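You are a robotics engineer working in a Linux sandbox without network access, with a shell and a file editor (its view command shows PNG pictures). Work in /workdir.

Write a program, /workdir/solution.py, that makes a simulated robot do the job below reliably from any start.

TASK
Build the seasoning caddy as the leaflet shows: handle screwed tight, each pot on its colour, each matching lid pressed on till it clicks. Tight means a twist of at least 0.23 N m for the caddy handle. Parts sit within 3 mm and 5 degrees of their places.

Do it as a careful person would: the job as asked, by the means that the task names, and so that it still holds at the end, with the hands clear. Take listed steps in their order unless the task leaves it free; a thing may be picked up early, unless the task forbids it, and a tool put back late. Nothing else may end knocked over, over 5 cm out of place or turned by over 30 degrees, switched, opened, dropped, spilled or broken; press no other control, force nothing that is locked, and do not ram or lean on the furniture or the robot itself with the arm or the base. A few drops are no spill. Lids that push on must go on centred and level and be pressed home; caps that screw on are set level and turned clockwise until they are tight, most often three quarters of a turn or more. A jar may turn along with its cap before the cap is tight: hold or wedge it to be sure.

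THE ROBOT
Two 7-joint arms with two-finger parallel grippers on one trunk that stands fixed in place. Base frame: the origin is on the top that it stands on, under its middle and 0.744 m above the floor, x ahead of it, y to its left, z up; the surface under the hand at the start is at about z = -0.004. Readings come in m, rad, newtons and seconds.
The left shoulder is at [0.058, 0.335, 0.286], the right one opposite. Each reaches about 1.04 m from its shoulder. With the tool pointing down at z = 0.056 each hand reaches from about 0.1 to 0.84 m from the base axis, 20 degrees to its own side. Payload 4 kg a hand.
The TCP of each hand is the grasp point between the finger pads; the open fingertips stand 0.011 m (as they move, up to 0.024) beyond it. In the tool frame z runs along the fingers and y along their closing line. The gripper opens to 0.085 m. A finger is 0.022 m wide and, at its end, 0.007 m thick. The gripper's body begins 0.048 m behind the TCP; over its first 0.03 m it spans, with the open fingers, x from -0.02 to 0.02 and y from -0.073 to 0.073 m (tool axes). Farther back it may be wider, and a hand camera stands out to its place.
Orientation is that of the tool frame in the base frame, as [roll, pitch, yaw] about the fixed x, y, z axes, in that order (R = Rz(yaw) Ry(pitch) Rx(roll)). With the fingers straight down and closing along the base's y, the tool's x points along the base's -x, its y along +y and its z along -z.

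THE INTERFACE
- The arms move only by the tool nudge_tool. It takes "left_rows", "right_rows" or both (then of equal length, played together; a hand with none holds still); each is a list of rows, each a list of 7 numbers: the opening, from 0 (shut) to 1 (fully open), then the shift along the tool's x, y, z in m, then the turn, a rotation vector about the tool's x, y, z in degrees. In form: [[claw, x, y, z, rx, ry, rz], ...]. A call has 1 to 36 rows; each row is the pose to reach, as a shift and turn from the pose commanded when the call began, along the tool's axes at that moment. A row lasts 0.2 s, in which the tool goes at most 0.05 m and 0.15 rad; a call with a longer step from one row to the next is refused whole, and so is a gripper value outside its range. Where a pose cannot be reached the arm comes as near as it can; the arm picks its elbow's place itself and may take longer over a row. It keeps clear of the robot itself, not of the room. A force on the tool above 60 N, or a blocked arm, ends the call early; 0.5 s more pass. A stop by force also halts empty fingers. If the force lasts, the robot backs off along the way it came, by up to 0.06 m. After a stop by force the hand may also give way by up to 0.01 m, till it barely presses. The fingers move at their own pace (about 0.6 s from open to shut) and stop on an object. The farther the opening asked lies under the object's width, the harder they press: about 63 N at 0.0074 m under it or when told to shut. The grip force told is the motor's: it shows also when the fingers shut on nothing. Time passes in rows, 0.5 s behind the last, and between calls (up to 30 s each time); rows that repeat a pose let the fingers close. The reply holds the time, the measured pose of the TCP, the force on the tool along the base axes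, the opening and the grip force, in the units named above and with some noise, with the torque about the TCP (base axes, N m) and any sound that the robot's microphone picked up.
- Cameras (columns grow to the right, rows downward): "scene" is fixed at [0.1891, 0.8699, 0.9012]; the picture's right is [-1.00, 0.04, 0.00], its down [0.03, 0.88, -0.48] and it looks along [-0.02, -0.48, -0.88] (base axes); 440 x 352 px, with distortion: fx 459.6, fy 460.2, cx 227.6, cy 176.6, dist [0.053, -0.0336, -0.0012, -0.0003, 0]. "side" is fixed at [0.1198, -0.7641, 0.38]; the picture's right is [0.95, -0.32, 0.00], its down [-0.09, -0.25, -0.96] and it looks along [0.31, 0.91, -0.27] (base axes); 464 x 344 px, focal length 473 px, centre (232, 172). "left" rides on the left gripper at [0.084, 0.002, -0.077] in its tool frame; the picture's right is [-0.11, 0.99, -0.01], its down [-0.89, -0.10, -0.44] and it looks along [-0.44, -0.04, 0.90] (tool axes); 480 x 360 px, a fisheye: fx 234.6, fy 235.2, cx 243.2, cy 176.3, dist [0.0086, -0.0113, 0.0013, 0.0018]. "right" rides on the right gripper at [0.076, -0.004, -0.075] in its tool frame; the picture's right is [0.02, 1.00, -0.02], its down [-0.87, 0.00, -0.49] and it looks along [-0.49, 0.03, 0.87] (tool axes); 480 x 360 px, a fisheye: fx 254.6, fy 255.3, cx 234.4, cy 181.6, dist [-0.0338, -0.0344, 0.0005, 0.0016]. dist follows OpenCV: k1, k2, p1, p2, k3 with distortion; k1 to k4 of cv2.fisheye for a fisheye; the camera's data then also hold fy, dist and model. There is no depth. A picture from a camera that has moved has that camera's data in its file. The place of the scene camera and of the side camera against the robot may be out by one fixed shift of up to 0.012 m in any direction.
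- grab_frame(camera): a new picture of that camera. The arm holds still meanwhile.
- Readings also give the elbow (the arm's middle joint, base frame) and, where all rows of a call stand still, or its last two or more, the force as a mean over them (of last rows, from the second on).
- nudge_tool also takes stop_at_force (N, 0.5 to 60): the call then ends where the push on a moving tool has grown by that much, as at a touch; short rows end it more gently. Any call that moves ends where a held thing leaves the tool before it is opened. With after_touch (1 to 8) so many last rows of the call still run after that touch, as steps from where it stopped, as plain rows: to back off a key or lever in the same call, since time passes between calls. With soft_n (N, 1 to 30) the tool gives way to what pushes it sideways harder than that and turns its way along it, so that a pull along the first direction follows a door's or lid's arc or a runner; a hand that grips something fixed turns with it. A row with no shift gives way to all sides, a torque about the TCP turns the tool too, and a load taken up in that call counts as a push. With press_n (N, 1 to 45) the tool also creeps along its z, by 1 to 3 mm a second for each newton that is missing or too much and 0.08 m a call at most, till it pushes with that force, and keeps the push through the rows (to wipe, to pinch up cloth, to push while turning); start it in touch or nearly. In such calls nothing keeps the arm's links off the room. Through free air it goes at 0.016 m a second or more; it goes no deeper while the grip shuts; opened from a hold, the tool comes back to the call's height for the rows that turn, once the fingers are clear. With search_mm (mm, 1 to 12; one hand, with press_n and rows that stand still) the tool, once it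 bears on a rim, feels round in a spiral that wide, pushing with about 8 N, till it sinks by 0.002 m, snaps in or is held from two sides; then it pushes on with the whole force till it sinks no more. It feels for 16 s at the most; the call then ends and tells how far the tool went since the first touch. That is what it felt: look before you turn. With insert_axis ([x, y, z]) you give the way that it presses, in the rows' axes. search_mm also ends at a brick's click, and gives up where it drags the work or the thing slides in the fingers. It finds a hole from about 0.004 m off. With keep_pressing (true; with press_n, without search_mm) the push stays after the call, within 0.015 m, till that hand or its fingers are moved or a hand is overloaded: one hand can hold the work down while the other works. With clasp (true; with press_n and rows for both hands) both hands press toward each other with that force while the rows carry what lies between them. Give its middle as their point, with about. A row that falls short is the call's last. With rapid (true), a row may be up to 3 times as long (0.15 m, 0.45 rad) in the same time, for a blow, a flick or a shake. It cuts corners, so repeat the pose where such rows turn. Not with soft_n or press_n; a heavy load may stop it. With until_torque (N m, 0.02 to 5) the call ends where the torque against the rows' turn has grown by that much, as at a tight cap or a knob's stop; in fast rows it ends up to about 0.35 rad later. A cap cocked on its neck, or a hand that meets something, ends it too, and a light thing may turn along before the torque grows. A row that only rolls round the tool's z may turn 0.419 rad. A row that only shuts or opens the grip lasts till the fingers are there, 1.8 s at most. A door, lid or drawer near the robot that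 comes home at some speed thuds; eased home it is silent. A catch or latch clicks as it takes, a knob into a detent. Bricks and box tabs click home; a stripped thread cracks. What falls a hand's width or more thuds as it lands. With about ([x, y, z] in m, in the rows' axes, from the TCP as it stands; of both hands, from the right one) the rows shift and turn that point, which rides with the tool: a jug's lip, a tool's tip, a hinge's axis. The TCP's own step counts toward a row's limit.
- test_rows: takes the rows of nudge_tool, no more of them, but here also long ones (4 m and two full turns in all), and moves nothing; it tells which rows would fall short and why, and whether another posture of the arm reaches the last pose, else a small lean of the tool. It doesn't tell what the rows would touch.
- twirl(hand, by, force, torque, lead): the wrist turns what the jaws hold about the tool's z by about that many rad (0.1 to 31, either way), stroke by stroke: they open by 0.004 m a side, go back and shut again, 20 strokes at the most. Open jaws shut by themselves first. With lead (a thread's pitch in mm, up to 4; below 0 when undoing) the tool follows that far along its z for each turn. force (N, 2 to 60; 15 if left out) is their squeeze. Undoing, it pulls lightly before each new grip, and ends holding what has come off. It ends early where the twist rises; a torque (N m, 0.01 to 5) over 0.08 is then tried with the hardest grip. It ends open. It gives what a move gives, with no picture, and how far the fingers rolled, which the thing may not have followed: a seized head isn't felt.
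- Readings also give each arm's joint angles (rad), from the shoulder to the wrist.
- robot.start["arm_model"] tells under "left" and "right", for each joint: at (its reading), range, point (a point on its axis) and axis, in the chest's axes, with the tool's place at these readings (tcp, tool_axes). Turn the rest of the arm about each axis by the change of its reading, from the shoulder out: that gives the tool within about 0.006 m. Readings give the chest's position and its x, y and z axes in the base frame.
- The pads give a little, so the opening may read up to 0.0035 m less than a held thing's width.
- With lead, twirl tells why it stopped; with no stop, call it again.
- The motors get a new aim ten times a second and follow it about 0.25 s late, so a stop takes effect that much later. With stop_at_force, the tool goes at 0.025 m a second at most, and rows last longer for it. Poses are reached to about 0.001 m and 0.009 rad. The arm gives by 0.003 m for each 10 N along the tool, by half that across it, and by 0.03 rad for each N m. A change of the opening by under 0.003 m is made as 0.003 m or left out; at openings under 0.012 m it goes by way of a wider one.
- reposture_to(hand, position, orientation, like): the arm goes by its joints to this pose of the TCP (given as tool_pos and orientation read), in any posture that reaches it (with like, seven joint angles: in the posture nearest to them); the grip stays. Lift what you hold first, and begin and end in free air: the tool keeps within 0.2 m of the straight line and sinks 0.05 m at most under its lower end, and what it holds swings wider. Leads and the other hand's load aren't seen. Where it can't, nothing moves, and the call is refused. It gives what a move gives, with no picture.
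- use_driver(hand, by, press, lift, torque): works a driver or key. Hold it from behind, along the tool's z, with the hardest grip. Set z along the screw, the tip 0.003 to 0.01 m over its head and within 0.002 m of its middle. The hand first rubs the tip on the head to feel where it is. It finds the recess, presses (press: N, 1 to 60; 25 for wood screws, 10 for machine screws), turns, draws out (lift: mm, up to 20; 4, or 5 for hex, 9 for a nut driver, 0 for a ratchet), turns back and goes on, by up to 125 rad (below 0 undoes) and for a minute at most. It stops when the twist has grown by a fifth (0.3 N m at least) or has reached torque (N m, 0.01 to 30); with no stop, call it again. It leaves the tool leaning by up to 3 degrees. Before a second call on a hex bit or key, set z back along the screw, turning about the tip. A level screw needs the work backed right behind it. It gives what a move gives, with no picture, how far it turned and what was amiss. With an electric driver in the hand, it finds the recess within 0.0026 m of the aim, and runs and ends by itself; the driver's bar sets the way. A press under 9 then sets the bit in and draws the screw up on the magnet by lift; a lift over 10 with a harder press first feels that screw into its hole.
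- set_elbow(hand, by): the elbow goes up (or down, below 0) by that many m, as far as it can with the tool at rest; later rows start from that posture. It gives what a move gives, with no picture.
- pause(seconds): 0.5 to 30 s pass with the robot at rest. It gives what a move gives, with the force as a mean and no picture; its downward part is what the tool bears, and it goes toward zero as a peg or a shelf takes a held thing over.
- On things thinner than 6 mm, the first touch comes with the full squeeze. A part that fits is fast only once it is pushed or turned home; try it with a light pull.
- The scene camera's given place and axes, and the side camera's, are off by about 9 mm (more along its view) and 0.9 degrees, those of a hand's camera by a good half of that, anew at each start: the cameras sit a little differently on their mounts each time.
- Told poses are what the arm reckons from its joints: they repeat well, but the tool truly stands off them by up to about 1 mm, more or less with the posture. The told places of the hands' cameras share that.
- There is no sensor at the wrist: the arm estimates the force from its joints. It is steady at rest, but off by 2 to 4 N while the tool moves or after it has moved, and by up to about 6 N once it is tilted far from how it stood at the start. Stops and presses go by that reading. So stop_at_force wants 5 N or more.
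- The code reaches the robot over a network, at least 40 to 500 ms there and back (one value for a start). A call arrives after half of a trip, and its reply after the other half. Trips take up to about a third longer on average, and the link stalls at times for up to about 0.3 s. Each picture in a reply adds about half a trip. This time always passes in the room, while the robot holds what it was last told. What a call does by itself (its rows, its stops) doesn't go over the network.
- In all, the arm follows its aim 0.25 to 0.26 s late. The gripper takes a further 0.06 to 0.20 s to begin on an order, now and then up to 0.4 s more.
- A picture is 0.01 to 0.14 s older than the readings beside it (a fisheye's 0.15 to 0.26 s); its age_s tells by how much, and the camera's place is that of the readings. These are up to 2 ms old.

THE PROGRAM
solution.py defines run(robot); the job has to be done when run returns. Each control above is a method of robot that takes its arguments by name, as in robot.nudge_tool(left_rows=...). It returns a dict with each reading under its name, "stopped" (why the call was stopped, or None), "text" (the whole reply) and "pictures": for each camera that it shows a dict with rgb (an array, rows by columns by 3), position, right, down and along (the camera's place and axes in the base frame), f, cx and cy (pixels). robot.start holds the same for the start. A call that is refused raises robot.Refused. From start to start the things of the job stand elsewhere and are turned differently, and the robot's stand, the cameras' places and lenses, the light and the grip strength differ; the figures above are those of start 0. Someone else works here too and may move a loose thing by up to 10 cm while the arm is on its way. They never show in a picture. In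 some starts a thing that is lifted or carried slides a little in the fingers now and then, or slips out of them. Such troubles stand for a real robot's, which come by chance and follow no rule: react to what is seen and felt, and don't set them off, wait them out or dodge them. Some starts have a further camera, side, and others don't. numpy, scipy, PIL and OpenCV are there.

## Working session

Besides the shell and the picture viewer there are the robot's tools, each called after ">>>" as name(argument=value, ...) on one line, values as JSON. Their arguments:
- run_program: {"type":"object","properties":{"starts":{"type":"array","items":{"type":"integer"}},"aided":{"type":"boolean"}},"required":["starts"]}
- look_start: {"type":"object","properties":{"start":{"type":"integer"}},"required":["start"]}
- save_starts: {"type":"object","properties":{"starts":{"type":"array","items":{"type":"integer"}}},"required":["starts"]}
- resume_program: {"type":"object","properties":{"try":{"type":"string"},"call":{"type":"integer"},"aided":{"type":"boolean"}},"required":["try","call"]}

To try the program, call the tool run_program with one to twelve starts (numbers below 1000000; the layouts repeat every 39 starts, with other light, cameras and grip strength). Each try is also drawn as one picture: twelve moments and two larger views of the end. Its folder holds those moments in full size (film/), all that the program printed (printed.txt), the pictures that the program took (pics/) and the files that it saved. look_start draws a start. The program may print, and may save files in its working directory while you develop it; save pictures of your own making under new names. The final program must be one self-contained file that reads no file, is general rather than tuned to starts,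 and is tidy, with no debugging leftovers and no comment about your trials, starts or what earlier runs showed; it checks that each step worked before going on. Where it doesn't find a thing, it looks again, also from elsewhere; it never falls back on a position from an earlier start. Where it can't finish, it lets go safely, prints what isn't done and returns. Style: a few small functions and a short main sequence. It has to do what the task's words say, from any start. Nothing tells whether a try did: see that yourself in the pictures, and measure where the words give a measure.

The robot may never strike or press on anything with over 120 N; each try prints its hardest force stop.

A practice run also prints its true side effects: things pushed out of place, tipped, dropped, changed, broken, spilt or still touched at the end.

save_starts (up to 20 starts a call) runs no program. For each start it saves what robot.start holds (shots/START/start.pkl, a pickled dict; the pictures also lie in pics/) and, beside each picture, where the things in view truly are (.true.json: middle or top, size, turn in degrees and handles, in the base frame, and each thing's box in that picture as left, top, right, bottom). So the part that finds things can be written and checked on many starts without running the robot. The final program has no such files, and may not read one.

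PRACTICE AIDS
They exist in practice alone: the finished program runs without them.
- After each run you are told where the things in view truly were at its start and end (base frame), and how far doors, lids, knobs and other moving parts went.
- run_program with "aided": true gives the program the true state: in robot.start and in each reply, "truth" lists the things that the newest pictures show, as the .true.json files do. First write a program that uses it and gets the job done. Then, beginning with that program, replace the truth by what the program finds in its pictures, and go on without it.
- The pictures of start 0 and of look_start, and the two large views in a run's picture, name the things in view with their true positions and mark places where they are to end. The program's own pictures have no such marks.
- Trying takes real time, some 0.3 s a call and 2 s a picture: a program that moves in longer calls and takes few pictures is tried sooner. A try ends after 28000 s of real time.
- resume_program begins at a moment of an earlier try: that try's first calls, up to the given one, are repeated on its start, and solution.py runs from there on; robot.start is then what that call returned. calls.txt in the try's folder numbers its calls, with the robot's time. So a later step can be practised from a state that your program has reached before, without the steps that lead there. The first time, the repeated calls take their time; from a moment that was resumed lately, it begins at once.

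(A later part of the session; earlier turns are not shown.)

View /workdir/v/a.png

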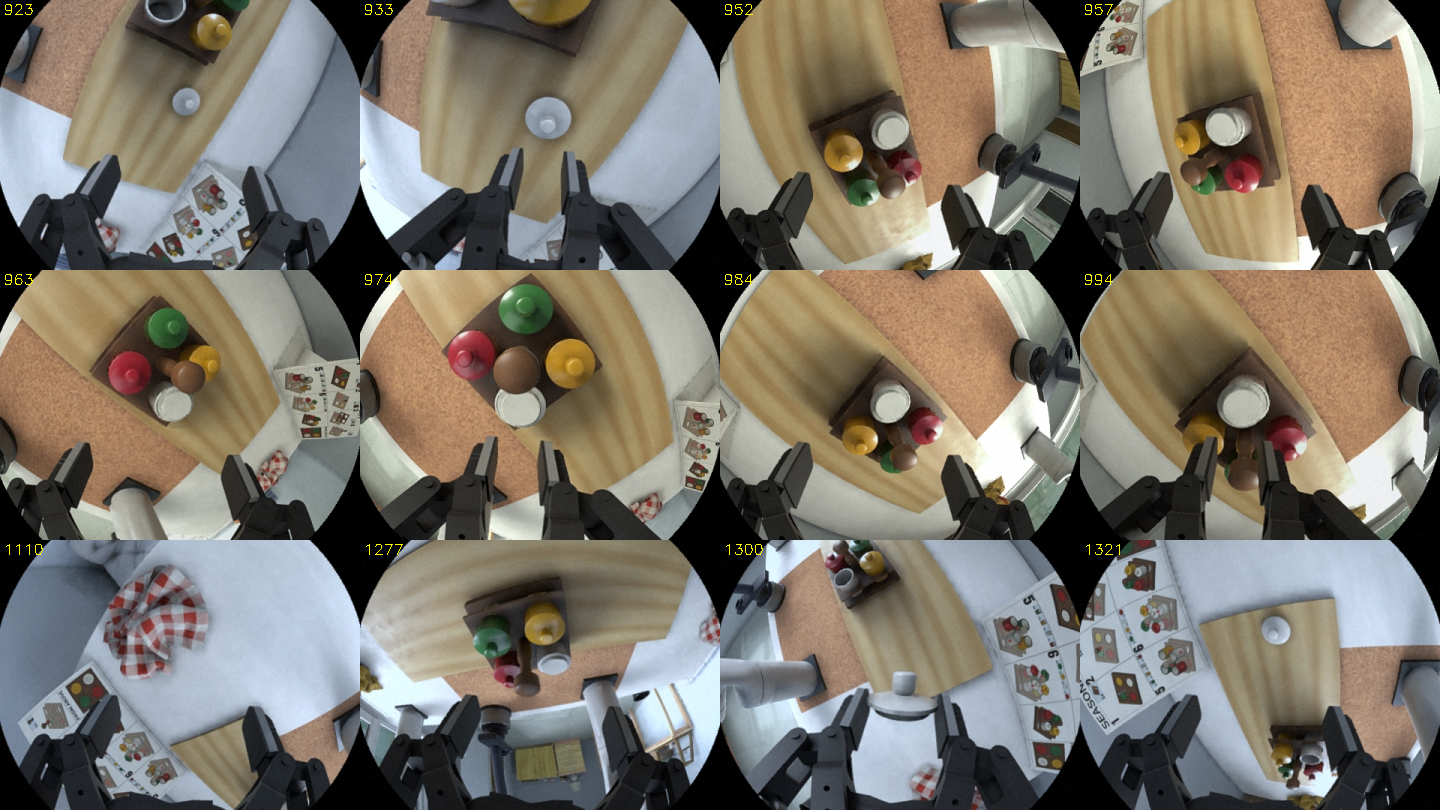

